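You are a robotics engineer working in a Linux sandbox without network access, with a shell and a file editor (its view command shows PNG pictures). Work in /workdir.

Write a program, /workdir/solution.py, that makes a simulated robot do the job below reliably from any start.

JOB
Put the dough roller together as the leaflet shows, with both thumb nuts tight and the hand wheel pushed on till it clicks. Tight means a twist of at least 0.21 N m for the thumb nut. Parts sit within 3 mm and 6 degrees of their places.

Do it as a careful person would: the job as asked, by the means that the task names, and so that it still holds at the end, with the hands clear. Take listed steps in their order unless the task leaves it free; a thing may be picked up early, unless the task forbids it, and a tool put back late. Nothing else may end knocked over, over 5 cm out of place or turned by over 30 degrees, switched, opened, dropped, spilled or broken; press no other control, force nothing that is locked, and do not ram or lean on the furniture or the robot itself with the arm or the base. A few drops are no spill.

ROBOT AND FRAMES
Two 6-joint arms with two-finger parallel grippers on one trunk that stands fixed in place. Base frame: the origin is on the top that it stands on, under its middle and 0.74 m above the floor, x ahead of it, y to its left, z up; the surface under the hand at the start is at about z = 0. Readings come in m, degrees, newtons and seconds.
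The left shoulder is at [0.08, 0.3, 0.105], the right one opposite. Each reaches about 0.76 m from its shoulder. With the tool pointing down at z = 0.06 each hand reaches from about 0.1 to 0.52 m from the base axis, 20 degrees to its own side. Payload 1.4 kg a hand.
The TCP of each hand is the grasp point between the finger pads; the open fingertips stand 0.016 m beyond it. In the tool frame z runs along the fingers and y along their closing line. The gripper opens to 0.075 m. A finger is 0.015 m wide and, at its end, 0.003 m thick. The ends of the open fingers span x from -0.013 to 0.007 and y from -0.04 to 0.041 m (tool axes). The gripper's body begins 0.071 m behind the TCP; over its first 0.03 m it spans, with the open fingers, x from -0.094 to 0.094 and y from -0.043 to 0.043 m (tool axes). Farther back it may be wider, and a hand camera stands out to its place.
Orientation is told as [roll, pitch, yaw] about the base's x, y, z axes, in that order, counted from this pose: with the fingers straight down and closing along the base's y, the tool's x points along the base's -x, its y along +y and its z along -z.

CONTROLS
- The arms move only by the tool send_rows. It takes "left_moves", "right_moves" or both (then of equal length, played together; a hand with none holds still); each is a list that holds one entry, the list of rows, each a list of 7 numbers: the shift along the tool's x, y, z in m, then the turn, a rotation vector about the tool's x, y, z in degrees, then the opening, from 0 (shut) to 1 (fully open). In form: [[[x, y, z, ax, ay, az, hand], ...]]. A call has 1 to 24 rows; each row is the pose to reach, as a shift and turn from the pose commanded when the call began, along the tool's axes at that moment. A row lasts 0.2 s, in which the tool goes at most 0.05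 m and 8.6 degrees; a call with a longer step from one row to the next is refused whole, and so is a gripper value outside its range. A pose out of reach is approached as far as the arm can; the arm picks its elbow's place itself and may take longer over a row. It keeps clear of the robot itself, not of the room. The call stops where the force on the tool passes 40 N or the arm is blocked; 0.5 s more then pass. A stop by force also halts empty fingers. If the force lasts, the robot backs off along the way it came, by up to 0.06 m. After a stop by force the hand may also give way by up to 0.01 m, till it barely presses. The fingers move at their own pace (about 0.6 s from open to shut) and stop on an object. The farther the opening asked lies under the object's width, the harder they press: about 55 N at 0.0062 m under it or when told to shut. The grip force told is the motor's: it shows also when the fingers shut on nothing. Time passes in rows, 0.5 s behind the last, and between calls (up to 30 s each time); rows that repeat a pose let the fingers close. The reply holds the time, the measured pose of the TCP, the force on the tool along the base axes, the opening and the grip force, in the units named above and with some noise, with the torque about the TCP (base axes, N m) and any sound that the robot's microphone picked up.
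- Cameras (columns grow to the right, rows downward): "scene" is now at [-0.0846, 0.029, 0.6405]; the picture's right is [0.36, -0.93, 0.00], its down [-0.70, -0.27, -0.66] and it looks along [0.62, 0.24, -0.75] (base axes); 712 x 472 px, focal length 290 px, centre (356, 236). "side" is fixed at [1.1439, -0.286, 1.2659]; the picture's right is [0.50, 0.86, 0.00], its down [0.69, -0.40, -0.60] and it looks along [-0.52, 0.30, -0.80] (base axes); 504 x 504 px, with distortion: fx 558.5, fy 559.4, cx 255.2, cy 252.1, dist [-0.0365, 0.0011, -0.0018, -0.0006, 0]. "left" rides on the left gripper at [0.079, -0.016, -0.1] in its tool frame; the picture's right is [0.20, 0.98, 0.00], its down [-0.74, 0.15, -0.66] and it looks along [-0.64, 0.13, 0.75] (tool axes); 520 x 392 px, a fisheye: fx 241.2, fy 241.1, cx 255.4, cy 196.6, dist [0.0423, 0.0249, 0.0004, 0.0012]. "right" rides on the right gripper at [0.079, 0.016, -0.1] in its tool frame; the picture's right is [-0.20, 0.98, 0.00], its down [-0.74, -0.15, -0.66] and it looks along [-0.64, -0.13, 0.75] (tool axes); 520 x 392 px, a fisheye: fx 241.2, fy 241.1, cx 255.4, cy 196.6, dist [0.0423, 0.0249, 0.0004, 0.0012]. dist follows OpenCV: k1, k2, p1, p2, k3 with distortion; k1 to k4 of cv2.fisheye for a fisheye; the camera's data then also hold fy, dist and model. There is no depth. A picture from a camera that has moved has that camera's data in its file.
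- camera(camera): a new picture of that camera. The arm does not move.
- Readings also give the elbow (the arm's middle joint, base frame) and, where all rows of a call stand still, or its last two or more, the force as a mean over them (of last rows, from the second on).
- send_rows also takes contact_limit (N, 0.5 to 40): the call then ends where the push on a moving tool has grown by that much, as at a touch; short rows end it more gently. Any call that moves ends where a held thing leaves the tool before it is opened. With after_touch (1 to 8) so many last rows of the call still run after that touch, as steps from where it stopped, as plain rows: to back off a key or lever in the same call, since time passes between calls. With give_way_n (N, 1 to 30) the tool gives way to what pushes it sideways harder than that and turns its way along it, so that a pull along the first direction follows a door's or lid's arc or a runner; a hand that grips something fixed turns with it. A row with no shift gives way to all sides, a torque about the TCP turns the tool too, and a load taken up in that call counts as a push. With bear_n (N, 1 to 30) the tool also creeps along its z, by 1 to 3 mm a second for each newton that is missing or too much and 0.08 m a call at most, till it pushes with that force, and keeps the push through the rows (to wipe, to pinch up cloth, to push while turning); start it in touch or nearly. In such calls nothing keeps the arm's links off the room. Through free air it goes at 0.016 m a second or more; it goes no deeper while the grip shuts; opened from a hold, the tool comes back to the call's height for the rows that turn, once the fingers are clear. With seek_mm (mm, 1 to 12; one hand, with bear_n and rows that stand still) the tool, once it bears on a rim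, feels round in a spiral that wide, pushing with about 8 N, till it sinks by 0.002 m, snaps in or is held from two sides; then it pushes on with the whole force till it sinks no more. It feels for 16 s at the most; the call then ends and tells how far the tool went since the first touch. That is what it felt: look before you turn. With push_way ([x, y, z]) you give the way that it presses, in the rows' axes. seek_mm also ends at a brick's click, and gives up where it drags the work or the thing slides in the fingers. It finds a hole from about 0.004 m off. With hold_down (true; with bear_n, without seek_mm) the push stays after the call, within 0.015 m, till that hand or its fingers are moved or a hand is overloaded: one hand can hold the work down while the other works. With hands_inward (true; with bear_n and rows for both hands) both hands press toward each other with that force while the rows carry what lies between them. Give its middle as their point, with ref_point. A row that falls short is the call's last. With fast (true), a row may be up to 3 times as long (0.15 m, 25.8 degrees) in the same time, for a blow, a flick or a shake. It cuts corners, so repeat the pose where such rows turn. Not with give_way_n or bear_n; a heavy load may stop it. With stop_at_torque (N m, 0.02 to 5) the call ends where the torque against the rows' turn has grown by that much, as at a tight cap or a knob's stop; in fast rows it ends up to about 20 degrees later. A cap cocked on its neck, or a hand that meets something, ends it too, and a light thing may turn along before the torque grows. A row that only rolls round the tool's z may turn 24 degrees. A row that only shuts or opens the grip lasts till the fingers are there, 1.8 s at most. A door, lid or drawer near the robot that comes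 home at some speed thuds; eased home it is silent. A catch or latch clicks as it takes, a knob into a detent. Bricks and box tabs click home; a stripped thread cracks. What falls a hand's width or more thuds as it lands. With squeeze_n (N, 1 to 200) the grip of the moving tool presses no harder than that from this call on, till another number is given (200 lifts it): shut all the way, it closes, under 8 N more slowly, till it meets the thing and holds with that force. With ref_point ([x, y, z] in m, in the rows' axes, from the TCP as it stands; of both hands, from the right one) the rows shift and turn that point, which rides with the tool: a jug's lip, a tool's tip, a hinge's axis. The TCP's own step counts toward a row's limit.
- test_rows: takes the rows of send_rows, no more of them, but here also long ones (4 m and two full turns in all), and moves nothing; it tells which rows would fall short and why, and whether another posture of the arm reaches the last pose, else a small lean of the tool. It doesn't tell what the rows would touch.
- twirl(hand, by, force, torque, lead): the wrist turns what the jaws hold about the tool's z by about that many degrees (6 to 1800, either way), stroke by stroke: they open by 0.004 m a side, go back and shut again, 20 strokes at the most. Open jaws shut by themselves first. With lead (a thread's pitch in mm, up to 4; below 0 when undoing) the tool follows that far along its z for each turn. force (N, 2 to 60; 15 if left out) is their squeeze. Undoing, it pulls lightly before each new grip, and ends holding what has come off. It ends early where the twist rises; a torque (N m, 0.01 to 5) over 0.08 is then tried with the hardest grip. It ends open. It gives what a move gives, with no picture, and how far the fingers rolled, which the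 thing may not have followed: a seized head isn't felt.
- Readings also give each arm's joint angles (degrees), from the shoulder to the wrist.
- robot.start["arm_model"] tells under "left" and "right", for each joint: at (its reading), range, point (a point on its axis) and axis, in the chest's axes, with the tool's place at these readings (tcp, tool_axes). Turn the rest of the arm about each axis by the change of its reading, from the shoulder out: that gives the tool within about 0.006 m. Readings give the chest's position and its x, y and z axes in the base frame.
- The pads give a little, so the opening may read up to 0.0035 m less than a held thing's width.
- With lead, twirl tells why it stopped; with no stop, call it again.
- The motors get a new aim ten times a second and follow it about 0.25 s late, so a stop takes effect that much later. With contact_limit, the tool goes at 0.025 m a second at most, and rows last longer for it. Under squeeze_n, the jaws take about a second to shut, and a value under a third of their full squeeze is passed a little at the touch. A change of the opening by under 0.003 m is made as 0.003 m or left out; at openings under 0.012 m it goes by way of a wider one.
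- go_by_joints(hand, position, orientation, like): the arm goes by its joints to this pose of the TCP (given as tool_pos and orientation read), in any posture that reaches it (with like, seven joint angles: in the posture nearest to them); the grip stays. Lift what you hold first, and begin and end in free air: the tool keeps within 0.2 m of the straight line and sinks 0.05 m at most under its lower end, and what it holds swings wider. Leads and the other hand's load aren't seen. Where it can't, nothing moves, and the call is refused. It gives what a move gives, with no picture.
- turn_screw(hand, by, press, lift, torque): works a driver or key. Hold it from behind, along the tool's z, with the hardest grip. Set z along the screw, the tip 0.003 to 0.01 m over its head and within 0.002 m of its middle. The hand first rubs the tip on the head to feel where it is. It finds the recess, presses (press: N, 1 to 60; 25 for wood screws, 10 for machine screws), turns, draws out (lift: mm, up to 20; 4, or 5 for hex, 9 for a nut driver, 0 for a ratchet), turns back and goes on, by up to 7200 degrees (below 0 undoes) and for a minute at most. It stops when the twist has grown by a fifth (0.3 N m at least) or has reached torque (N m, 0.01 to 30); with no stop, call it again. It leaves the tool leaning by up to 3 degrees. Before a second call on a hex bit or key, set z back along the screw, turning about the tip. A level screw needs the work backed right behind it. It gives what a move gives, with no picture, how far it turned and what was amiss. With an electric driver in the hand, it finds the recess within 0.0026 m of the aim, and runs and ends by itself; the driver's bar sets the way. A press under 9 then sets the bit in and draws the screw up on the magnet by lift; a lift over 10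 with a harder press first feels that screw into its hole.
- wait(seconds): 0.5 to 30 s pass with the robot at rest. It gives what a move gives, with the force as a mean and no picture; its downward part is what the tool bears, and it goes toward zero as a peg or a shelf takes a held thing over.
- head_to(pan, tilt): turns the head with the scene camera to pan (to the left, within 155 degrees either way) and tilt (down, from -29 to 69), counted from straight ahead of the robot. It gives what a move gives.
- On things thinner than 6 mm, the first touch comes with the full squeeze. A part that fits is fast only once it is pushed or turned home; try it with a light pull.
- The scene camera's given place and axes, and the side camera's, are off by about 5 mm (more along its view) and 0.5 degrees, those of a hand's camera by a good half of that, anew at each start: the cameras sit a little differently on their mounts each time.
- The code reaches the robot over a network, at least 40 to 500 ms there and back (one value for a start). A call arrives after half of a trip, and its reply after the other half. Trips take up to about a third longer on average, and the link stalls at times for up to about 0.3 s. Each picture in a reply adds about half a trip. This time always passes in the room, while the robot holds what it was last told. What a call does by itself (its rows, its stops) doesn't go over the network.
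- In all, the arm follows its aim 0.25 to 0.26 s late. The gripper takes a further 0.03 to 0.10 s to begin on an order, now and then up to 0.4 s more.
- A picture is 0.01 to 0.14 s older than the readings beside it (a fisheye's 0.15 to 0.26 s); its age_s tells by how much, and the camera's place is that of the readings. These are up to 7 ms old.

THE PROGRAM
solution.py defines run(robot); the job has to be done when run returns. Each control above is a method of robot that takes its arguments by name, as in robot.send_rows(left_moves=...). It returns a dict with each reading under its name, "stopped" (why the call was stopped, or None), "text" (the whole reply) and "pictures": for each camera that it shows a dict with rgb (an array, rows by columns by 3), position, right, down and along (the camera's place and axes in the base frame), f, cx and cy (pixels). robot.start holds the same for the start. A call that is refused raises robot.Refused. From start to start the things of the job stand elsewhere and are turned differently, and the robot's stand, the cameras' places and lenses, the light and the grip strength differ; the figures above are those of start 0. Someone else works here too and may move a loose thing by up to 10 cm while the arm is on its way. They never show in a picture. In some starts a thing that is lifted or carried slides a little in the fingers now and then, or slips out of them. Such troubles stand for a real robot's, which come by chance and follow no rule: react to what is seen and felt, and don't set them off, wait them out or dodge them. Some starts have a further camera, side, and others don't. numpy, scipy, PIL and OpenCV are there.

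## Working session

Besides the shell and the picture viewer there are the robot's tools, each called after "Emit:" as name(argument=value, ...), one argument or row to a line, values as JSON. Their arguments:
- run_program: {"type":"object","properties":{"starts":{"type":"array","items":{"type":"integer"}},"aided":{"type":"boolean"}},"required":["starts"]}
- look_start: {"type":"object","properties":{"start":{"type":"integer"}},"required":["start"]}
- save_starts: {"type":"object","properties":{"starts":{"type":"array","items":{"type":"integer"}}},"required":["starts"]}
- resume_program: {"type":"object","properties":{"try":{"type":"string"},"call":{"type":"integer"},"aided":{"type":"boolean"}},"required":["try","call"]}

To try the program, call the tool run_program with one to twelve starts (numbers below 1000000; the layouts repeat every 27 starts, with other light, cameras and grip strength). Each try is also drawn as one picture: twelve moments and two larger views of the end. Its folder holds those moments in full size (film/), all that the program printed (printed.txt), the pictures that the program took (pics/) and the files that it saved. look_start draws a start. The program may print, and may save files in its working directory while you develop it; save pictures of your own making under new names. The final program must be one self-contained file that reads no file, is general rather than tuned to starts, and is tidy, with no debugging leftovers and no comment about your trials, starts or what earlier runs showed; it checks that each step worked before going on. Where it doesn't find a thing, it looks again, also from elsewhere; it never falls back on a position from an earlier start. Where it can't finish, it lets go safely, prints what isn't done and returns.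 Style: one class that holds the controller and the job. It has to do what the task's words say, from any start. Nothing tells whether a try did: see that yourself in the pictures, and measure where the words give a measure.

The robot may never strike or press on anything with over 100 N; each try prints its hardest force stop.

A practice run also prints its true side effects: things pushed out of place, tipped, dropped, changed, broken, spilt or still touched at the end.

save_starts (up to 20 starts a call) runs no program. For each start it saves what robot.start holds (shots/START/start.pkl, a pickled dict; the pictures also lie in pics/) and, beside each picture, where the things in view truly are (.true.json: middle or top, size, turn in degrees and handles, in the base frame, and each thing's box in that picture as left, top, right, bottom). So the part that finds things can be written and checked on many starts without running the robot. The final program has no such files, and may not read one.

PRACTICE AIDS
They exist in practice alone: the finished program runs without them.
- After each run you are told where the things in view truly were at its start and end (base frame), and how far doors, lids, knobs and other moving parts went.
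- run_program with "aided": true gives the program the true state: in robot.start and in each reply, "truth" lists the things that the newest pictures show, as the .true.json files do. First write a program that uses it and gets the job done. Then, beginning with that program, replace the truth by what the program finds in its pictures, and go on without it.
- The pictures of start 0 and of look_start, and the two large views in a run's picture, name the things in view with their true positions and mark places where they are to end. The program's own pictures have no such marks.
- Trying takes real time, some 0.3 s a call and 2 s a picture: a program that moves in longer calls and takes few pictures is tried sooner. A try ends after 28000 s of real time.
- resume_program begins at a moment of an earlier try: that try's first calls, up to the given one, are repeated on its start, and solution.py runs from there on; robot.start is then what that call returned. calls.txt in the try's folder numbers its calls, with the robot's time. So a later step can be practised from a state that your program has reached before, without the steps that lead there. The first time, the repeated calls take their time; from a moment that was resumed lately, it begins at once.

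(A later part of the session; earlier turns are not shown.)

```bash
cd /workdir && cat src/g_job.py; cat dev/harness.py dev/build.py dev/log.sh dev/fake.py
```

```text
    # ------------------------------------------------------------ finding the parts

    def open_table(self, P, nearest=0.07):
        """Which places may hold a loose part."""
        free = (np.abs(apply(inv(self.frame), P)[:, :2]) > [0.104, 0.14]).any(1) & (norm(P[:, :2], axis=1) > 0.07)
        reach = np.min([norm((P - arm_base(arm.side))[:, :2], axis=1) for arm in self.arms], 0)
        for shape, T in self.fixtures:
            if shape is SHAPES["leaflet"]:
                free &= (apply(inv(T), P)[:, 0] < 0) | (np.abs(apply(inv(T), P)[:, 1]) > 0.212)
        return free & (reach > nearest) & (reach < 0.8)

    def forget(self, thing):
        self.things = [t for t in self.things if t is not thing]

    def missing(self, family):
        return sum(len(seats) for kind, seats in STEPS if kind in family) - sum(t.kind in family for t in self.things + self.fitted)

    def identify(self, view, family, T):
        """Which of two look-alikes stands at a pose, and which way round. The kind is None if the view doesn't tell."""
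        if len(family) == 1:
            return family[0], T
        across = np.linspace(-1, 1, 21)[:, None, None]
        if family == ROLLERS:
            gear = 0.021 * (np.sin(across) * X + np.cos(across) * Z) + 0.1385 * Y
            ends = [read(view, T @ turn, gear) for turn in HALF_TURN]
            dark = [end.tints[BLACK] - end.colour[:, 0].mean() / 200 if end.seen else -0.3 for end in ends]
            if abs(dark[0] - dark[1]) < 0.15:
                return None, T
            T = T @ HALF_TURN[np.argmax(dark)]
            line = read(view, T, 0.013 * across * X + np.outer([-0.144, -0.148, -0.152], Y))
        else:
            line = read(view, T, 0.0095 * across * X + np.outer([-0.004, 0, 0.004], Y) + 0.02 * Z)
        colour, close = line.colour / (line.colour[:, 0].mean() + 25), norm((T - view.pose)[:3, 3]) < 0.25 and family != ROLLERS
        striped = norm(np.ptp(colour, axis=0)) > 0.25 and norm(np.diff(colour, 2, axis=0), axis=1).max() > 0.08 * close
        wanted = [kind for kind in family if self.missing([kind]) > 0]
        return family[1 - striped] if line.seen else wanted[0] if len(wanted) == 1 else None, T

    def survey(self, view, centre=(0.3, 0.1), radius=0.7):
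        """Adds the loose parts that this view shows and that aren't known yet."""
        for shape, T in self.fixtures[:1]:
            for solid in shape.solids[1:]:
                hide(view, apply(inv(view.pose) @ T, solid.mid + solid.half * list(product((-1, 1), repeat=3))), 1)
        for family in FAMILIES:
            if self.missing(family) <= 0:
                continue
            for found in spot(view, family[0], np.array(centre), radius, len(family) * 2 + 2, self.open_table):
                P = apply(found.pose, SHAPES[family[0]].P[::10])
                taken = room_for(P[None], 0.0, self.obstacles())[0] < 0.002
                known = any(kind in family and norm(place - found.pose[:3, 3]) < 0.02 for kind, place in self.mistaken)
                if self.missing(family) > 0 and not taken and not known and found.quality > 0.65 and found.colour > 0.5:
                    kind, T = self.identify(view, family, found.pose)
                    if kind:
                        T = planar(*T[:2, 3], yaw_of(T)) @ RESTS[kind]
                        self.things.append(Record(kind=kind, pose=T, home=T, sure=False))

    def find_leaflet(self, view):
        if all(shape is not SHAPES["leaflet"] for shape, _ in self.fixtures):
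            for found in spot(view, "leaflet", apply(self.frame, [0.15, 0.15, 0]), 0.15, 4):
                T = inv(self.frame) @ found.pose
                if found.quality > 0.63 and abs(yaw_of(T)) < 0.25 and T[0, 3] > 0.1:
                    self.fixtures.append((SHAPES["leaflet"], found.pose))
                    return

    def find_tins(self, view):
        for T in spot_tins(view, np.arange(0.15, 0.85, 0.008), np.arange(-0.75, -0.1, 0.008)):
            if all(shape is not SHAPES["tin"] or norm((T - known)[:3, 3]) > 0.05 for shape, known in self.fixtures):
                self.fixtures.append((SHAPES["tin"], T))

    def search(self, kinds):
        """Looks about, with the head and then with the hands, till all loose parts of these kinds are known."""
        left, right = self.arms
        for pan, heading in ((-35, 145), (15, 145), (35, -80)):
            if self.missing(kinds) > 0:
                self.travel(right, rad([-130, 20, 62, 80, 0, 0]))
                self.travel(left, rad([heading, 45, 25, 80, 0, 0]))
                view = self.scene_view(self.look_round(pan, 55))
                self.find_leaflet(view)
                self.find_tins(view)
                self.survey(view)
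        for arm, heading in ((left, -40), (right, 20), (left, 45), (right, 65), (left, -85), (left, 0), (left, 85), (right, -10)):
            if self.missing(kinds) > 0:
                self.travel(arm, self.parked(arm, heading * arm.side))
                self.survey(self.look(arm))

    def confirm(self, arm, view, thing):
        """Finds a loose part anew from close by; it may have been moved, or mistaken."""
        family = next(f for f in FAMILIES if thing.kind in f)
        shape, level = SHAPES[thing.kind], np.kron(np.eye(2), thing.pose[:3, :3].T)
        doubt = level @ variance(7, 7, 0.7, 0.3, 0.3, 5) @ level.T
        seen = self.sight(arm, view, shape, thing.pose, doubt)
        if seen is None:
            self.forget(thing)
            return False
        thing.pose = seen
        if family != ROLLERS:
            self.forget(thing)
            thing.kind, thing.sure = self.identify(view, family, seen)[0] or thing.kind, True
            self.things.append(thing)
        return True

    # ------------------------------------------------------------ planning

    def ease(self, arm, tools):
        """How well each tool pose suits the arm: 0 at best, less where it has failed, -inf if it can't be reached."""
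        q = self.posture(arm, tools)
        slack = np.nan_to_num(np.minimum(q - LOW, HIGH - q).min(-1), nan=-1)
        failed = sum(3 * np.exp(-4 * (((tools - T) * [1, 1, 1, 10]) ** 2).sum((-1, -2))) for T in arm.failed)
        return np.where(slack > rad(2), -1.5 * ramp(slack, rad(11), rad(2)) ** 2 - failed, -np.inf)

    def merit(self, arm, tools, width, thing, grace=0.0):
        """The same, with the room round the hand."""
        merit = self.ease(arm, tools)
        able = np.isfinite(merit)
        if able.any():
            room = self.room(arm, self.posture(arm, tools[able]), width, thing) + grace
            merit[able] += np.where(room > -TOUCH, -2 * ramp(room, 0.01, TOUCH) ** 2 - 3 * ramp(room, TOUCH, -TOUCH), -np.inf)
        return merit

    def taking(self, arm, thing, T, skews=((0, 0),)):
        """For each grasp of a part that stands at T: its merit, the tool's pose in the part's frame, and the opening."""
        how, ways = HANDLING[thing.kind], []
        tips = shift(apply(how.grasps, TIP[None])[:, 0])
        for skew, tilt in skews:
            tools = tips @ pose(rot(rad(skew) * Z) @ rot(rad(tilt) * X)) @ inv(tips) @ how.grasps
            gape = min(how.width + 0.016 + 0.0004 * abs(skew), FULL_OPENING)
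            merit = sum(self.merit(arm, shift(rise * Z) @ T @ tools, gape, thing) for rise in (0, HOVER)) / 2
            ways.append((merit - np.hypot(skew, 1.5 * tilt) / 15, tools, gape))
        merit, tools, gapes = map(np.array, zip(*ways))
        return Record(merit=merit.max(0), tools=tools[merit.argmax(0), np.arange(len(tips))], gapes=gapes[merit.argmax(0)])

    def release(self, arm, thing, seats, grasps):
        """How far short of its seat a part has to be let go with these grasps, and the merit of that."""
        how = HANDLING[thing.kind]
        falls = np.arange(0, how.fall + 1e-6, 0.003)
        merit = np.array([self.merit(arm, self.frame @ shift(fall * how.way) @ seats @ grasps, how.width + 0.004, thing) - 25 * fall
                          for fall in falls])
        return falls[merit.argmax(0)], merit.max(0)

    def giving(self, arm, thing, seat):
        """For each grasp, the best way round to put the part in, and its merit."""
        how = HANDLING[thing.kind]
        seats = seat @ how.turns
        above = self.frame @ shift((how.above - 0.01) * how.way) @ seats[:, None] @ how.grasps
        merit = self.ease(arm, above) - how.turn_cost[:, None]
        turn, grasp = np.nonzero(merit >= np.maximum(np.sort(merit, 0)[-min(4, len(seats))], -99))
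        merit[:] = -np.inf
        if len(turn):
            merit[turn, grasp] = (self.merit(arm, above[turn, grasp], how.width, thing) - how.turn_cost[turn]
                                  + self.release(arm, thing, seats[turn], how.grasps[grasp])[1])
        stretch = max(norm((apply(self.frame, seat[:3, 3]) - arm_base(arm.side))[:2]) - 0.49, 0)
        return seats[merit.argmax(0)], merit.max(0) - how.cost - stretch * (50 if thing.kind == "nut" else 15)

    def plan(self, thing, gives):
        """The best way to take a part: straight to its seat, or first to a place on the table where it can be."""
        how = HANDLING[thing.kind]
        takes = [self.taking(arm, thing, thing.pose) for arm in self.arms]
        if max((take.merit - how.cost / 4).max() for take in takes) < -1.5:
            takes = [self.taking(arm, thing, thing.pose, how.skews) for arm in self.arms]

        def choose(merits, bonus=0.0, stop=None):
            k, n = np.unravel_index(np.argmax(merits), np.shape(merits))
            return Record(merit=np.max(merits) + bonus, arm=self.arms[k], thing=thing, grasp=how.grasps[n],
                          tool=takes[k].tools[n], gape=takes[k].gapes[n], seat=gives[k][0][n], stop=stop,
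                          reach=max((take.merit - how.cost / 4).max() for take in takes))

        best = choose([take.merit + give for take, (_, give) in zip(takes, gives)])
        if best.merit > max(give.max() for _, give in gives) - 1.5 or thing.kind in ON_STANDS:
            return best
        spots = np.array(list(product(np.arange(0.12, 0.5, 0.04), np.arange(-0.3, 0.7, 0.04), np.arange(0, np.pi, np.pi / 8))))
        stops = planar(*spots[self.open_table(spots * [1, 1, 0], 0.18)].T)
        P = SHAPES[thing.kind].P
        room = room_for(apply(stops, P[::len(P) // 40]), 0.0, self.obstacles(thing), 0.04)
        stops, room = stops[room > 0.025], room[room > 0.025]

        def rated(merits):
            return np.array([[self.ease(arm, stops @ how.grasps[n]) + merit[n] for n in np.argsort(-merit)[:12]]
                             for arm, merit in zip(self.arms, merits)]).max((0, 1))

        firsts, seconds = [take.merit - how.cost / 4 for take in takes], [give for _, give in gives]
        rough = rated(firsts) + rated(seconds) + 20 * room - norm(stops[:, :3, 3] - self.frame[:3, 3] + 0.15 * X, axis=1)
        for stop in stops[np.argsort(-rough)[:12 * np.isfinite(rough).any()]]:
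            there = np.array([self.taking(arm, thing, stop).merit for arm in self.arms])
            plan = choose(there + firsts, (there + seconds).max() - 1.5, stop)
            best = plan if plan.merit > best.merit + 0.1 else best
        return best

    def shoves(self, thing):
        """Ways to push a part over the table by one of its sides: merit, arm, and the tool's first and last pose."""
        shape = SHAPES[thing.kind]
        for face, slant in product(range(0, 360, 90), (0, 25, -25)):
            inward, way = turned(Z, [face, face + slant])[:, :3, 0]
            places = thing.pose @ shift(np.outer([0.02, 0.04, 0.06], way))
            if room_for(apply(places, shape.P[::10]), 0.0, self.obstacles(thing)).min() < 0.008:
                continue
            reach = min(norm(places[-1, :3, 3] - arm_base(arm.side)) for arm in self.arms)
            gain = max(-4, *(self.taking(arm, thing, places[-1]).merit.max() for arm in self.arms)) - 20 * abs(reach - 0.35)
            ray = 0.008 * Z - np.outer(np.arange(0, 0.15, 0.001), inward)
            tools, _ = holds([1e3 * ray[np.argmax(distance(shape, ray) > 0.017)]], range(0, 360, 30), (0, 20, 40), 0, (0, 20, -20))
            tools = shift([[HOVER * Z], [0 * Z], [0.07 * way]]) @ tools
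            for arm in self.arms:
                merit = self.merit(arm, thing.pose @ tools, 0.012, thing).min(0) + 2 * (tools[1, :, :3, 2] @ -Z)
                yield merit.max() + gain - abs(slant) / 50, arm, *tools[1:, merit.argmax()]


# ================= dev harness
import pickle, base64, time, traceback, functools
np.set_printoptions(suppress=True, linewidth=200, precision=2)
MMDEG = np.array([1e3] * 3 + [180 / np.pi] * 3)
LOG = Record(calls=0, depth=0, view=None, drawn=[], t0=time.time(), parts=0, A=None, extra=None, texts=[], fits=[], plays=False, screwing=False, file=open('log.txt', 'w'))
COLS = [(0, 255, 0), (0, 255, 255), (255, 0, 255), (255, 255, 0)]


def say(*a):
    print("%4d" % LOG.calls + "  " * LOG.depth, *a, flush=True, file=LOG.file)
    if a[0] in ("END", "LOST", "STOPPED", "TEXT", "tighten"):
        print("%4d" % LOG.calls, *a, flush=True)


class Counted:
    def __init__(self, robot):
        self.r, self.start, self.Refused = robot, robot.start, robot.Refused

    def __getattr__(self, name):
        def call(**k):
            out = getattr(self.r, name)(**k)
            LOG.calls += 1
            if out.get("clock", 0) > CAP:
                raise KeyboardInterrupt
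            if out.get("stopped"):
                say("STOPPED", name, out["stopped"])
            if "out of reach" in out.get("text", ""):
                say("REACH", [l for l in out["text"].splitlines() if "out of reach" in l])
            for l in out.get("text", "").splitlines():
                if l.strip() and "joints allow" not in l and "out of reach" not in l and not l.startswith(("clock", "left_", "right_", "chest", "head pan", "stops so far")) and name != "camera" and not l.startswith("stopped"):
                    say("TEXT", name, l[:200])
                    LOG.texts.append(l)
            return out
        return call


def overlay(view, shape, T, col):
    if LOG.view is not view.rgb:
        LOG.view, LOG.im = view.rgb, cv2.resize(view.rgb, None, fx=2, fy=2, interpolation=cv2.INTER_CUBIC)
    P = edges_in(view, shape, T)[0]
    if len(P):
        for u in (project(view, apply(T, P)) + .5) * 2 - .5:
            cv2.circle(LOG.im, (int(round(u[0])), int(round(u[1]))), 0, COLS[col], -1)
    cv2.imwrite("o%04d.jpg" % LOG.calls, (LOG.im[::-1, ::-1] if view.fisheye else LOG.im)[..., ::-1], [1, 88])


def traced(name, before=None, after=None):
    f = getattr(Assembler, name)

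    def g(self, *a, **k):
        memo = before(self, *a, **k) if before else None
        LOG.depth += 1
        try:
            out = f(self, *a, **k)
        finally:
            LOG.depth -= 1
        if after:
            after(self, out, memo, *a, **k)
        return out
    setattr(Assembler, name, g)


def dump(A, tag):
    kinds = {id(s): k for k, s in SHAPES.items()}
    d = {k: v for k, v in vars(A).items() if k not in ("robot", "reply", "fixtures", "get_ready")}
    d["fixtures"] = [(kinds.get(id(s)) or s, T) for s, T in A.fixtures]
    pickle.dump((LOG.calls, d, LOG.extra), open("s%04d_%s.pkl" % (LOG.calls, tag.replace(" ", "")), "wb"))


_fit = fit
def fit(*a, **k):
    LOG.fit = _fit(*a, **k)
    LOG.fits = LOG.fits[-30:] + [LOG.fit]
    return LOG.fit


def force(A, arm):
    return "F %s w %.1f" % (np.round(A.reply[arm.name + "_ft_force"], 0), arm.width * 1e3)


def a_sight(A, out, memo, arm, view, shape, T, doubt):
    kind = next((k for k, s in SHAPES.items() if s is shape), "?")
    say("sight", arm.name, kind, "q %.2f n %d" % (LOG.fit.quality, LOG.fit.support), None if out is None else gap(T, out) * MMDEG,
        "err", np.degrees(arm.error[:6]), arm.error[6:] * 1e3)
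    overlay(view, shape, inv(view.pose) @ (T if out is None else out), 2 * (out is None))


def a_held(A, out, memo, arm, view):
    say("held", out, "q %.2f n %d" % (LOG.fit.quality, LOG.fit.support), gap(memo, arm.held.grip) * MMDEG)
    overlay(Record(**vars(view) | {"free": view.whole}), SHAPES[arm.held.kind], inv(arm.mount) @ arm.held.grip, 1)


DATA, DOWN4 = [], pose(DOWN)
def a_play(A, out, memo, arm, *a, **k):
    DATA.append((LOG.calls, arm.side, arm.held and arm.held.kind, arm.held and arm.held.grip, memo, arm.q, arm.aim, A.reply[arm.name + "_ft_force"], A.reply[arm.name + "_torque"]))
    if LOG.plays:
        say("step", "yaw %.1f" % np.degrees(yaw_of(A.tool(arm) @ DOWN4)), force(A, arm), A.reply[arm.name + "_grip_force"], A.reply[arm.name + "_torque"], np.degrees(arm.aim - arm.q))
traced("play", lambda A, arm, *a, **k: arm.q, a_play)


def a_follow(A, out, memo, arm, path, *a, **k):
    if VERBOSE:
        say("follow", arm.name, len(path), "moved", np.degrees(path[-1] - memo), "miss", np.degrees(arm.q - path[-1]), force(A, arm))


def b_part(A, kind, seat):
    LOG.extra = None
    dump(A, kind)
    if LOG.parts >= PARTS:
        raise KeyboardInterrupt
    LOG.parts += 1
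    say("=====", kind, seat[:3, 3] * 1e3, "clock", A.reply["clock"], "real %.0f" % (time.time() - LOG.t0))


def b_pick(A, p):
    say("pick", p.arm.name, p.thing.kind, "at", p.thing.pose[:3, 3] * 1e3, "yaw %.0f" % np.degrees(yaw_of(p.thing.pose)), "merit %.2f" % p.merit,
        "z", p.grasp[:3, 2], "stop", None if p.stop is None else p.stop[:2, 3])


def b_put(A, arm, seat):
    LOG.extra = (arm.name, seat)
    dump(A, "put")
    say("put_in")


def a_down(A, out, memo, arm, seat):
    say("let_down", out, "at", gap(arm.frame @ seat, A.tool(arm) @ arm.held.grip) * MMDEG if arm.held else None, force(A, arm))


traced("sight", None, a_sight)
traced("sight_held", lambda A, arm, view: arm.held.grip, a_held)
traced("follow", lambda A, arm, *a, **k: arm.q, a_follow)
traced("fit_part", b_part)
traced("pick", b_pick, lambda A, out, m, p: say("picked", out, force(A, p.arm)))
traced("put_in", b_put, lambda A, out, m, *a: say("put", out))
def b_inspect(A, *a):
    LOG.fits = []
def a_inspect(A, out, memo, arm, thing, seat, heights):
    fits = LOG.fits[-len(heights):]
    best = max(fits, key=lambda f: f.quality + 0.1 * (f is fits[0]))
    say("inspect", thing.kind, "q", np.array([f.quality for f in fits]), "n %d" % best.support, None if out is None else gap(seat, out) * MMDEG)
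    overlay(LOG.last, SHAPES[thing.kind], best.pose, 1)
traced("inspect", b_inspect, a_inspect)
traced("hand_view", None, lambda A, out, *a: setattr(LOG, "last", out))
traced("wiggle", lambda A, arm, seat, h: say("wiggle from", gap(arm.frame @ seat, A.tool(arm) @ arm.held.grip) * MMDEG, force(A, arm)))
traced("check", None, lambda A, out, m, *a: say("check", out))
traced("shove", lambda A, t: say("shove", t.pose[:2, 3] * 1e3), lambda A, out, m, *a: say("pulled", out))
traced("travel", None, lambda A, out, m, arm, goal: out or say("TRAVEL FAILED", np.degrees(goal), np.degrees(arm.q)))
traced("put_down", lambda A, *a: say("put_down"))
traced("let_go", lambda A, *a: say("let_go"))
traced("let_down", lambda A, arm, seat: say("let_down from", gap(arm.frame @ seat, A.tool(arm) @ arm.held.grip) * MMDEG), a_down)
traced("trim", lambda A, arm, T, point, *a: gap(A.tool(arm) @ shift(point), T @ shift(point)) * MMDEG,
       lambda A, out, m, arm, T, point, *a: say("trim", out, m, "->", gap(A.tool(arm) @ shift(point), T @ shift(point)) * MMDEG))
traced("route", None, lambda A, out, m, arm, goal: say("route", arm.name, len(out), "to", np.degrees(goal).round(0)))
traced("survey", lambda A, *a, **k: len(A.things), lambda A, out, n, *a, **k: n != len(A.things) and say("known", " ".join("%s(%d,%d)" % (t.kind[:5], *t.pose[:2, 3] * 1e3) for t in A.things)))
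traced("search", lambda A, kinds: say("search", kinds[:2]), lambda A, out, m, kinds: say("missing", {k: A.missing([k]) for k in kinds if A.missing([k])}))
traced("find_tins", None, lambda A, *a: say("tins", [(T[:2, 3] * 1e3).round() for s, T in A.fixtures if s is SHAPES["tin"]]))
traced("holding", lambda A, arm: arm.held, lambda A, out, m, arm: m and not out and say("LOST", m.kind, "w %.1f" % (arm.width * 1e3), "at", A.tool(arm)[:3, 3] * 1e3))
traced("stroke", None, lambda A, out, m, arm, nut: say("stroke", arm.name, len(out) * STROKE_STEP, out[0][:3, 2] if len(out) else None))
traced("tighten", lambda A, *a: (dump(A, "tighten"), setattr(LOG, "plays", True)), lambda A, out, m, *a: (say("tighten", out), setattr(LOG, "plays", False)))
traced("press", lambda A, arm, f: A.tool(arm), lambda A, out, m, arm, f: say("press", f, "moved", gap(m, A.tool(arm)) * MMDEG, A.snapped))
traced("relax", lambda A, arm: LOG.screwing and say("turned", force(A, arm), A.reply[arm.name + "_grip_force"], A.reply[arm.name + "_torque"], np.degrees(arm.aim - arm.q)))
traced("screw", lambda A, *a: (dump(A, "screw"), setattr(LOG, "screwing", True)), lambda A, *a: setattr(LOG, "screwing", False))
traced("push_on", lambda A, *a: dump(A, "push"))

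_fit_part, _screw, _push = Assembler.fit_part, Assembler.screw, Assembler.push_on
SEEN = {}
def d_fit_part(A, kind, seat):
    n = SEEN[kind] = SEEN.get(kind, -1) + 1
    done = [t for t in A.fitted if t.kind == kind]
    if n < len(done):
        return done[n]
    if A.only is None or kind.split()[0] in A.only:
        return _fit_part(A, kind, seat)
def d_after(f):
    def g(A, thing, seat):
        global TWIST
        if thing is not None and not getattr(thing, "done", False):
            if A.only and "strip" in A.only and SEEN["nut"] == 1:
                TWIST = 1.2
            f(A, thing, seat)
            thing.done = True
    return g
Assembler.fit_part, Assembler.screw, Assembler.push_on = d_fit_part, d_after(_screw), d_after(_push)


def run(robot):
    A = LOG.A = Assembler(Counted(robot))
    A.only = None
    if ONLY and "left_tool_pos" in robot.start:
        here = np.r_[robot.start["left_tool_pos"], robot.start["right_tool_pos"]]
        key = min(ONLY, key=lambda k: norm(here - k))
        A.only = ONLY[key] if norm(here - key) < 0.002 else None
        say("only", A.only)
    try:
        if RESUME:
            LOG.calls, d, extra = pickle.loads(base64.b64decode(RESUME))
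            d["fixtures"] = [(SHAPES[s] if isinstance(s, str) else s, T) for s, T in d["fixtures"]]
            vars(A).update(d)
            A.get_ready = lambda: None
            if "left_tool_pos" in robot.start:
                A.take(robot.start)
            else:
                A.take(A.robot.wait(seconds=0.5))
            script(A, extra)
        else:
            A.work()
    except KeyboardInterrupt:
        say("dev stop")
    except Exception:
        traceback.print_exc(file=__import__("sys").stdout)
    LOG.extra = None
    dump(A, "end")
    pickle.dump(DATA, open("data.pkl", "wb"))
    say("END fitted", len(A.fitted), "clock", A.reply["clock"], "real %.0f" % (time.time() - LOG.t0))


def script(A, extra):
    if extra:
        arm = next(a for a in A.arms if a.name == extra[0])
        thing = arm.held
        A.put_in(arm, extra[1]) and A.check(arm, thing, extra[1])
    A.work()
"""python3 dev/build.py [parts=N] [resume=state.pkl] [script=file] [v=1] | final"""
import sys,glob,base64
o=dict(a.split('=') for a in sys.argv[1:] if '=' in a)
s=''.join(open(f).read() for f in sorted(glob.glob('/workdir/src/*.py')))
if 'final' not in sys.argv:
    s+=open('/workdir/dev/harness.py').read()
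    s+='\nPARTS, VERBOSE, RESUME = %s, %s, %r\n'%(o.get('parts',99),o.get('v',0),base64.b64encode(open(glob.glob(o['resume'])[0],'rb').read()).decode() if 'resume' in o else None)
    import pickle
    only={}
    for item in o.get('only','').split(';'):
        if item:
            st,kinds=item.split(':');d=pickle.load(open(f'/workdir/shots/{st}/start.pkl','rb'))
            only[tuple(round(v,3) for v in d['left_tool_pos']+d['right_tool_pos'])]=kinds.split(',')
    s+='ONLY = %r\nCAP = %s\n'%(only,o.get('cap',2400))
    if 'script' in o: s+=open(o['script']).read()
compile(s,'s','exec');open('/workdir/solution.py','w').write(s)
#!/bin/bash
# log.sh run [from] [to] [width]
grep -v "joints allow\|stops so far\|clock: " /workdir/runs/$1/log.txt | sed 's/ err \[.*//; s/  */ /g' | awk -v a=${2:-0} -v b=${3:-99999} '($1+0>=a && $1+0<=b) || $1+0==0' | cut -c1-${4:-190}
exec(open('/workdir/dev/lib.py').read())
def reading(qs):
    d={'stopped':None}
    for (n,side),q in zip((('left',1),('right',-1)),qs):
        T=forward(side,q)[0];d[n+'_tool_pos']=T[:3,3];d[n+'_orientation']=Rotation.from_matrix(T[:3,:3]@DOWN).as_euler('xyz',degrees=True);d[n+'_width']=.075
    return d
PARK=[rad([135,10,75,70,0,0]),rad([-60,-10,85,70,0,0])]
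def world(st):
    A=Assembler(Record(start=reading(PARK)));ps=[picture(f) for f in scenes(st)[-3:]]
    f=A.find_frame(ps[0]);vs=[A.scene_view(p) for p in ps];l=A.find_leaflet(vs[0])
    for v in (vs[1],vs[0],vs[2]): A.survey(v)
    return A,vs,f,l
def campose(p): return pose(rot(rotvec(np.array([p['right'],p['down'],p['along']]).T)),p['position'])
def replay010():
    d=pickle.load(open('/workdir/shots/0/start.pkl','rb'));A=Assembler(Record(start=d));A.find_frame(d['pictures']['scene'])
    for arm in A.arms:
        arm.told=inv(forward(arm.side,arm.q)[0])@campose(d['pictures'][arm.name]);arm.mount=find_mount(view_of(d['pictures'][arm.name]),arm.side,.075)[0]
    return A
def shot(A,path,width):
    p=picture(path);arm=A.arms['right' in path];arm.q=inverse(arm.side,campose(p)@inv(arm.told));arm.width=width
    A.robot=Record(camera=lambda camera:{'pictures':{camera:p}});return arm,A.look(arm)
def state(f):
    A=Assembler(Record(start=reading(PARK)));n,d,extra=pickle.load(open(glob.glob(f)[0],'rb'))
    d["fixtures"] = [(SHAPES[s] if isinstance(s, str) else s, T) for s, T in d["fixtures"]];vars(A).update(d);return A,extra
```

```bash
cd /workdir; ls runs/027_start2 | head -50; dev/log.sh 027_start2 0 230 170 | head -150
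```

```text
calls.txt
data.pkl
film
film.png
log.txt
o0000.jpg
o0002.jpg
o0018.jpg
o0030.jpg
o0070.jpg
o0111.jpg
o0122.jpg
o0161.jpg
o0200.jpg
o0212.jpg
pics
printed.txt
s0016_bearing.pkl
s0022_put.pkl
s0223_end.pkl
solution.py
 0 sight left frame q 0.77 n 1079 [ 0.11 -0.25 -0.09 -0.04 0.01 -0.02]
 1 route left 1 to [ -1. -15. 95. 82. 0. 0.]
 2 sight right frame q 0.00 n 0 None
 3 route right 1 to [ 1. -15. 95. 82. 0. 0.]
 4 search ['bearing', 'drive roller']
 4 route left 1 to [ 75. -15. 95. 82. 0. 0.]
 5 route right 1 to [-130. 20. 62. 80. 0. 0.]
 6 route left 1 to [145. 45. 25. 80. 0. 0.]
 9 tins [array([ 671., -207.]), array([ 476., -616.])]
 9 known wheel(436,-79) plate(327,42) plate(620,-54) block(178,169) block(268,-301) beari(142,226) cap(310,-34) beari(207,-80) cap(289,-143) nut(523,83) nut(629,130)
 11 tins [array([ 671., -207.]), array([ 476., -616.])]
 11 known wheel(436,-79) plate(327,42) plate(620,-54) block(178,169) block(268,-301) beari(142,226) cap(310,-34) beari(207,-80) cap(289,-143) nut(523,83) nut(629,130) bri
 11 route left 2 to [-80. 45. 25. 80. 0. 0.]
 16 tins [array([ 671., -207.]), array([ 476., -616.])]
 16 known wheel(436,-79) plate(327,42) plate(620,-54) block(178,169) block(268,-301) beari(142,226) cap(310,-34) beari(207,-80) cap(289,-143) nut(523,83) nut(629,130) bri
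 16 missing {}
 16 ===== bearing [ 0. 116. 49.9] clock 47.2 real 75
 16 pick left bearing at [207.86 -80.88 0. ] yaw -17 merit -0.67 z [ 0.26 0. -0.97] stop None
 16 route left 1 to [-69. 29. 81. 63. 11. -49.]
 18 sight left bearing q 0.88 n 191 [-0.41 -0.75 0.22 -0.02 -0.08 -0.23]
 19 trim False [ 0.22 -2.03 6.06 -0.81 -0.27 0.04] -> [ 0.22 -2.03 6.06 -0.81 -0.27 0.04]
 20 trim False [ 0.29 0.05 -1.03 -0.15 -0.19 -0.31] -> [ 0.29 0.05 -1.03 -0.15 -0.19 -0.31]
 22 picked True F [ 2. -5. 1.] w 25.0
 22 put_in
 22 route left 2 to [14. -4. 93. 78. -2. 6.]
 23 STOPPED send_rows stopped in row 5 (left hand): the held thing left the tool; the commanded pose is now the measured one
 24 route left 2 to [14. -4. 93. 78. -2. 6.]
 25 LOST bearing w 0.0 at [309.9 365.5 190.15]
 25 put False
 25 pick right bearing at [142.66 226.91 0. ] yaw -61 merit -2.35 z [-0.77 0. -0.64] stop [ 0.2 -0.14]
 25 route left 1 to [ 75. -15. 95. 82. 0. 0.]
 26 route right 2 to [ 73. 33. 86. 22. 34. -34.]
 30 sight right bearing q 0.32 n 58 None
 31 picked False F [-2. -2. -1.] w 41.0
 31 search ['bearing']
 31 route right 3 to [-130. 20. 62. 80. 0. 0.]
 34 route left 1 to [145. 45. 25. 80. 0. 0.]
 37 tins [array([ 671., -207.]), array([ 476., -616.])]
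 39 tins [array([ 671., -207.]), array([ 476., -616.])]
 39 route left 2 to [-80. 45. 25. 80. 0. 0.]
 44 tins [array([ 671., -207.]), array([ 476., -616.])]
 44 route left 1 to [-40. -15. 95. 82. 0. 0.]
 46 route left 1 to [ 75. -15. 95. 82. 0. 0.]
 47 route right 1 to [ 20. -15. 95. 82. 0. 0.]
 50 route right 1 to [-75. -15. 95. 82. 0. 0.]
 51 route left 1 to [ 45. -15. 95. 82. 0. 0.]
 53 route left 1 to [ 75. -15. 95. 82. 0. 0.]
 54 route right 1 to [ 65. -15. 95. 82. 0. 0.]
 56 route right 1 to [-75. -15. 95. 82. 0. 0.]
 57 route left 1 to [-85. -15. 95. 82. 0. 0.]
 60 route left 1 to [ 0. -15. 95. 82. 0. 0.]
 62 route left 1 to [ 85. -15. 95. 82. 0. 0.]
 64 route right 1 to [-10. -15. 95. 82. 0. 0.]
 66 missing {'bearing': 2}
 66 pick left bearing at [310.8 -34.1 0. ] yaw 19 merit -0.67 z [ 0.26 0. -0.97] stop None
 66 route right 1 to [-75. -15. 95. 82. 0. 0.]
 67 route left 2 to [-53. 32. 75. 70. 14. -70.]
 70 sight left bearing q 0.57 n 98 [ 0.64 0.19 -0.04 0.01 0.02 4.95]
 71 picked False F [-0. -1. -0.] w 41.5
 71 search ['bearing']
 71 route left 2 to [ 75. -15. 95. 82. 0. 0.]
 73 route right 1 to [-130. 20. 62. 80. 0. 0.]
 74 route left 1 to [145. 45. 25. 80. 0. 0.]
 77 tins [array([ 671., -207.]), array([ 476., -616.])]
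 77 known wheel(436,-79) plate(327,42) plate(620,-54) block(178,169) block(268,-301) cap(289,-143) nut(523,83) nut(629,130) bridg(140,721) drive(137,470) upper(136,549) c
 79 tins [array([ 671., -207.]), array([ 476., -616.])]
 79 route left 2 to [-80. 45. 25. 80. 0. 0.]
 82 route left 1 to [-80. 45. 25. 80. 0. 0.]
 85 tins [array([ 671., -207.]), array([ 476., -616.])]
 85 route left 1 to [-40. -15. 95. 82. 0. 0.]
 87 route left 1 to [ 75. -15. 95. 82. 0. 0.]
 88 route right 1 to [ 20. -15. 95. 82. 0. 0.]
 91 route right 1 to [-75. -15. 95. 82. 0. 0.]
 92 route left 1 to [ 45. -15. 95. 82. 0. 0.]
 94 route left 1 to [ 75. -15. 95. 82. 0. 0.]
 95 route right 1 to [ 65. -15. 95. 82. 0. 0.]
 97 route right 1 to [-75. -15. 95. 82. 0. 0.]
 98 route left 1 to [-85. -15. 95. 82. 0. 0.]
 101 route left 1 to [ 0. -15. 95. 82. 0. 0.]
 103 route left 1 to [ 85. -15. 95. 82. 0. 0.]
 105 route right 1 to [-10. -15. 95. 82. 0. 0.]
 107 missing {'bearing': 1}
 107 pick left bearing at [142.75 226.93 0. ] yaw -60 merit -4.10 z [ 0.17 0. -0.98] stop None
 107 route right 1 to [-75. -15. 95. 82. 0. 0.]
 108 route left 2 to [-24. -19. 135. 75. -21. 52.]
 111 sight left bearing q 0.81 n 152 [-1.7 -0.25 -0.23 -0.06 0.08 -1.23]
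 112 REACH ["left hand out of reach, approached as far as the arm can: row 3 (row 3: the arm would meet the robot's body; short by 0.006 m and 1.0 degrees)"]
 114 REACH ["left hand out of reach, approached as far as the arm can: row 1 (row 1: the arm would meet the robot's body; short by 0.007 m and 1.0 degrees)"]
 117 picked False F [-1. 0. 0.] w 47.5
 117 pick right bearing at [141.05 226.69 -0.23] yaw -62 merit -4.37 z [-0.64 0. -0.77] stop [ 0.2 -0.1]
 117 route left 1 to [ 75. -15. 95. 82. 0. 0.]
 119 route right 2 to [ 75. 38. 72. 38. 26. -36.]
 122 sight right bearing q 0.35 n 39 None
 123 picked False F [-2. -6. -2.] w 41.0
 123 search ['bearing']
 123 route right 2 to [-130. 20. 62. 80. 0. 0.]
 126 route left 1 to [145. 45. 25. 80. 0. 0.]
 129 tins [array([ 671., -207.]), array([ 476., -616.])]
 131 tins [array([ 671., -207.]), array([ 476., -616.])]
 131 route left 2 to [-80. 45. 25. 80. 0. 0.]
 134 route left 1 to [-80. 45. 25. 80. 0. 0.]
 137 tins [array([ 671., -207.]), array([ 476., -616.])]
 137 route left 1 to [-40. -15. 95. 82. 0. 0.]
 139 route left 1 to [ 75. -15. 95. 82. 0. 0.]
 140 route right 1 to [ 20. -15. 95. 82. 0. 0.]
 143 route right 1 to [-75. -15. 95. 82. 0. 0.]
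 144 route left 1 to [ 45. -15. 95. 82. 0. 0.]
 146 route left 1 to [ 75. -15. 95. 82. 0. 0.]
 147 route right 1 to [ 65. -15. 95. 82. 0. 0.]
 149 route right 1 to [-75. -15. 95. 82. 0. 0.]
 150 route left 1 to [-85. -15. 95. 82. 0. 0.]
 153 route left 1 to [ 0. -15. 95. 82. 0. 0.]
 155 route left 1 to [ 85. -15. 95. 82. 0. 0.]
 157 route right 1 to [-10. -15. 95. 82. 0. 0.]
 159 missing {'bearing': 2}
 159 pick right bearing at [ 289.15 -143.75 0. ] yaw -159 merit -2.17 z [-0.17 0. -0.98] stop [0.16 0.1 ]
 159 route right 1 to [ 34. 3. 114. 54. -2. 13.]
 161 sight right bearing q 0.83 n 167 [-1.72 0.21 -0. -0.03 -0.04 -0.06]
 162 picked False F [-2. 1. 0.] w 41.0
 162 search ['bearing']
 162 route right 1 to [-130. 20. 62. 80. 0. 0.]
 164 route left 1 to [145. 45. 25. 80. 0. 0.]
 167 tins [array([ 671., -207.]), array([ 476., -616.])]
 167 known wheel(436,-79) plate(327,42) plate(620,-54) block(178,169) block(268,-301) nut(523,83) nut(629,130) bridg(140,721) drive(137,470) upper(136,549) cap(311,-33) c
 169 tins [array([ 671., -207.]), array([ 476., -616.])]
 169 route left 2 to [-80. 45. 25. 80. 0. 0.]
 174 tins [array([ 671., -207.]), array([ 476., -616.])]
 174 route left 1 to [-40. -15. 95. 82. 0. 0.]
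 176 route left 1 to [ 75. -15. 95. 82. 0. 0.]
 177 route right 1 to [ 20. -15. 95. 82. 0. 0.]
 180 route right 1 to [-75. -15. 95. 82. 0. 0.]
 181 route left 1 to [ 45. -15. 95. 82. 0. 0.]
 183 route left 1 to [ 75. -15. 95. 82. 0. 0.]
 184 route right 1 to [ 65. -15. 95. 82. 0. 0.]
 186 route right 1 to [-75. -15. 95. 82. 0. 0.]
 187 route left 1 to [-85. -15. 95. 82. 0. 0.]
 190 known wheel(436,-79) plate(327,42) plate(620,-54) block(178,169) block(268,-301) nut(523,83) nut(629,130) bridg(140,721) drive(137,470) upper(136,549) cap(311,-33) c
 190 route left 1 to [ 0. -15. 95. 82. 0. 0.]
 192 route left 1 to [ 85. -15. 95. 82. 0. 0.]
 194 route right 1 to [-10. -15. 95. 82. 0. 0.]
 196 missing {'bearing': 1}
 196 shove [143.91 228.28]
 196 route right 2 to [ 78. 37. 76. 28. 6. -10.]
 197 REACH ['right hand out of reach, approached as far as the arm can: row 19 (row 19: the arm would meet the other arm; short by 0.007 m and 1.0 degrees)']
 198 route right 2 to [ 78. 37. 76. 28. 6. -10.]
 200 sight right bearing q 0.84 n 217 [-0.61 -2.18 0.08 0.05 0.11 1.87]
 203 trim True [ 4.83 -0.28 2.24 0.52 -0.27 -0.5 ] -> [ 1.68 -0.05 2.05 0.52 -0.27 0. ]
 206 trim True [ 1.19 -2.39 -8.13 -0.67 0.2 -0.11] -> [ 1.53 -1.31 -2.05 0.03 0.12 -0.08]
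 210 known wheel(436,-79) plate(327,42) plate(620,-54) block(178,169) block(268,-301) nut(523,83) nut(629,130) bridg(140,721) drive(137,470) upper(136,549) cap(311,-33) c
 210 pulled True
```

```bash
cd /workdir && cat runs/027_start2/printed.txt | head -60; sed -n 20,30p runs/027_start2/calls.txt | cut -c1-300; ls runs/027_start2/film runs/027_start2/pics | head -40
```

```text
  23 STOPPED send_rows stopped in row 5 (left hand): the held thing left the tool; the commanded pose is now the measured one
  25 LOST bearing w 0.0 at [309.9  365.5  190.15]
Stopped: the bearing can't be reached. Not done: bearing, bearing, drive roller, block, block, upper roller, cap, cap, bridge, nut, nut, plate, plate, wheel.
20 56.9 s send_rows
21 58.2 s send_rows
22 60.6 s send_rows
23 63.9 s send_rows
24 64.8 s go_by_joints
25 70.0 s send_rows
26 74.1 s send_rows
27 80.7 s send_rows
28 86.3 s send_rows
29 87.6 s send_rows
30 87.8 s camera
runs/027_start2/film:
00_0s.png
01_31s.png
02_64s.png
03_95s.png
04_127s.png
05_178s.png
06_243s.png
07_342s.png
08_443s.png
09_483s.png
10_553s.png
11_630s.png

runs/027_start2/pics:
000_left.json
000_left.png
000_right.json
000_right.png
000_scene.json
000_scene.png
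013_scene.json
013_scene.png
015_scene.json
015_scene.png
022_scene.json
022_scene.png
024_left.json
024_left.png
042_right.json
042_right.png
043_right.json
043_right.png
052_scene.json
052_scene.png
054_scene.json
054_scene.png
061_scene.json
061_scene.png
063_left.json
```

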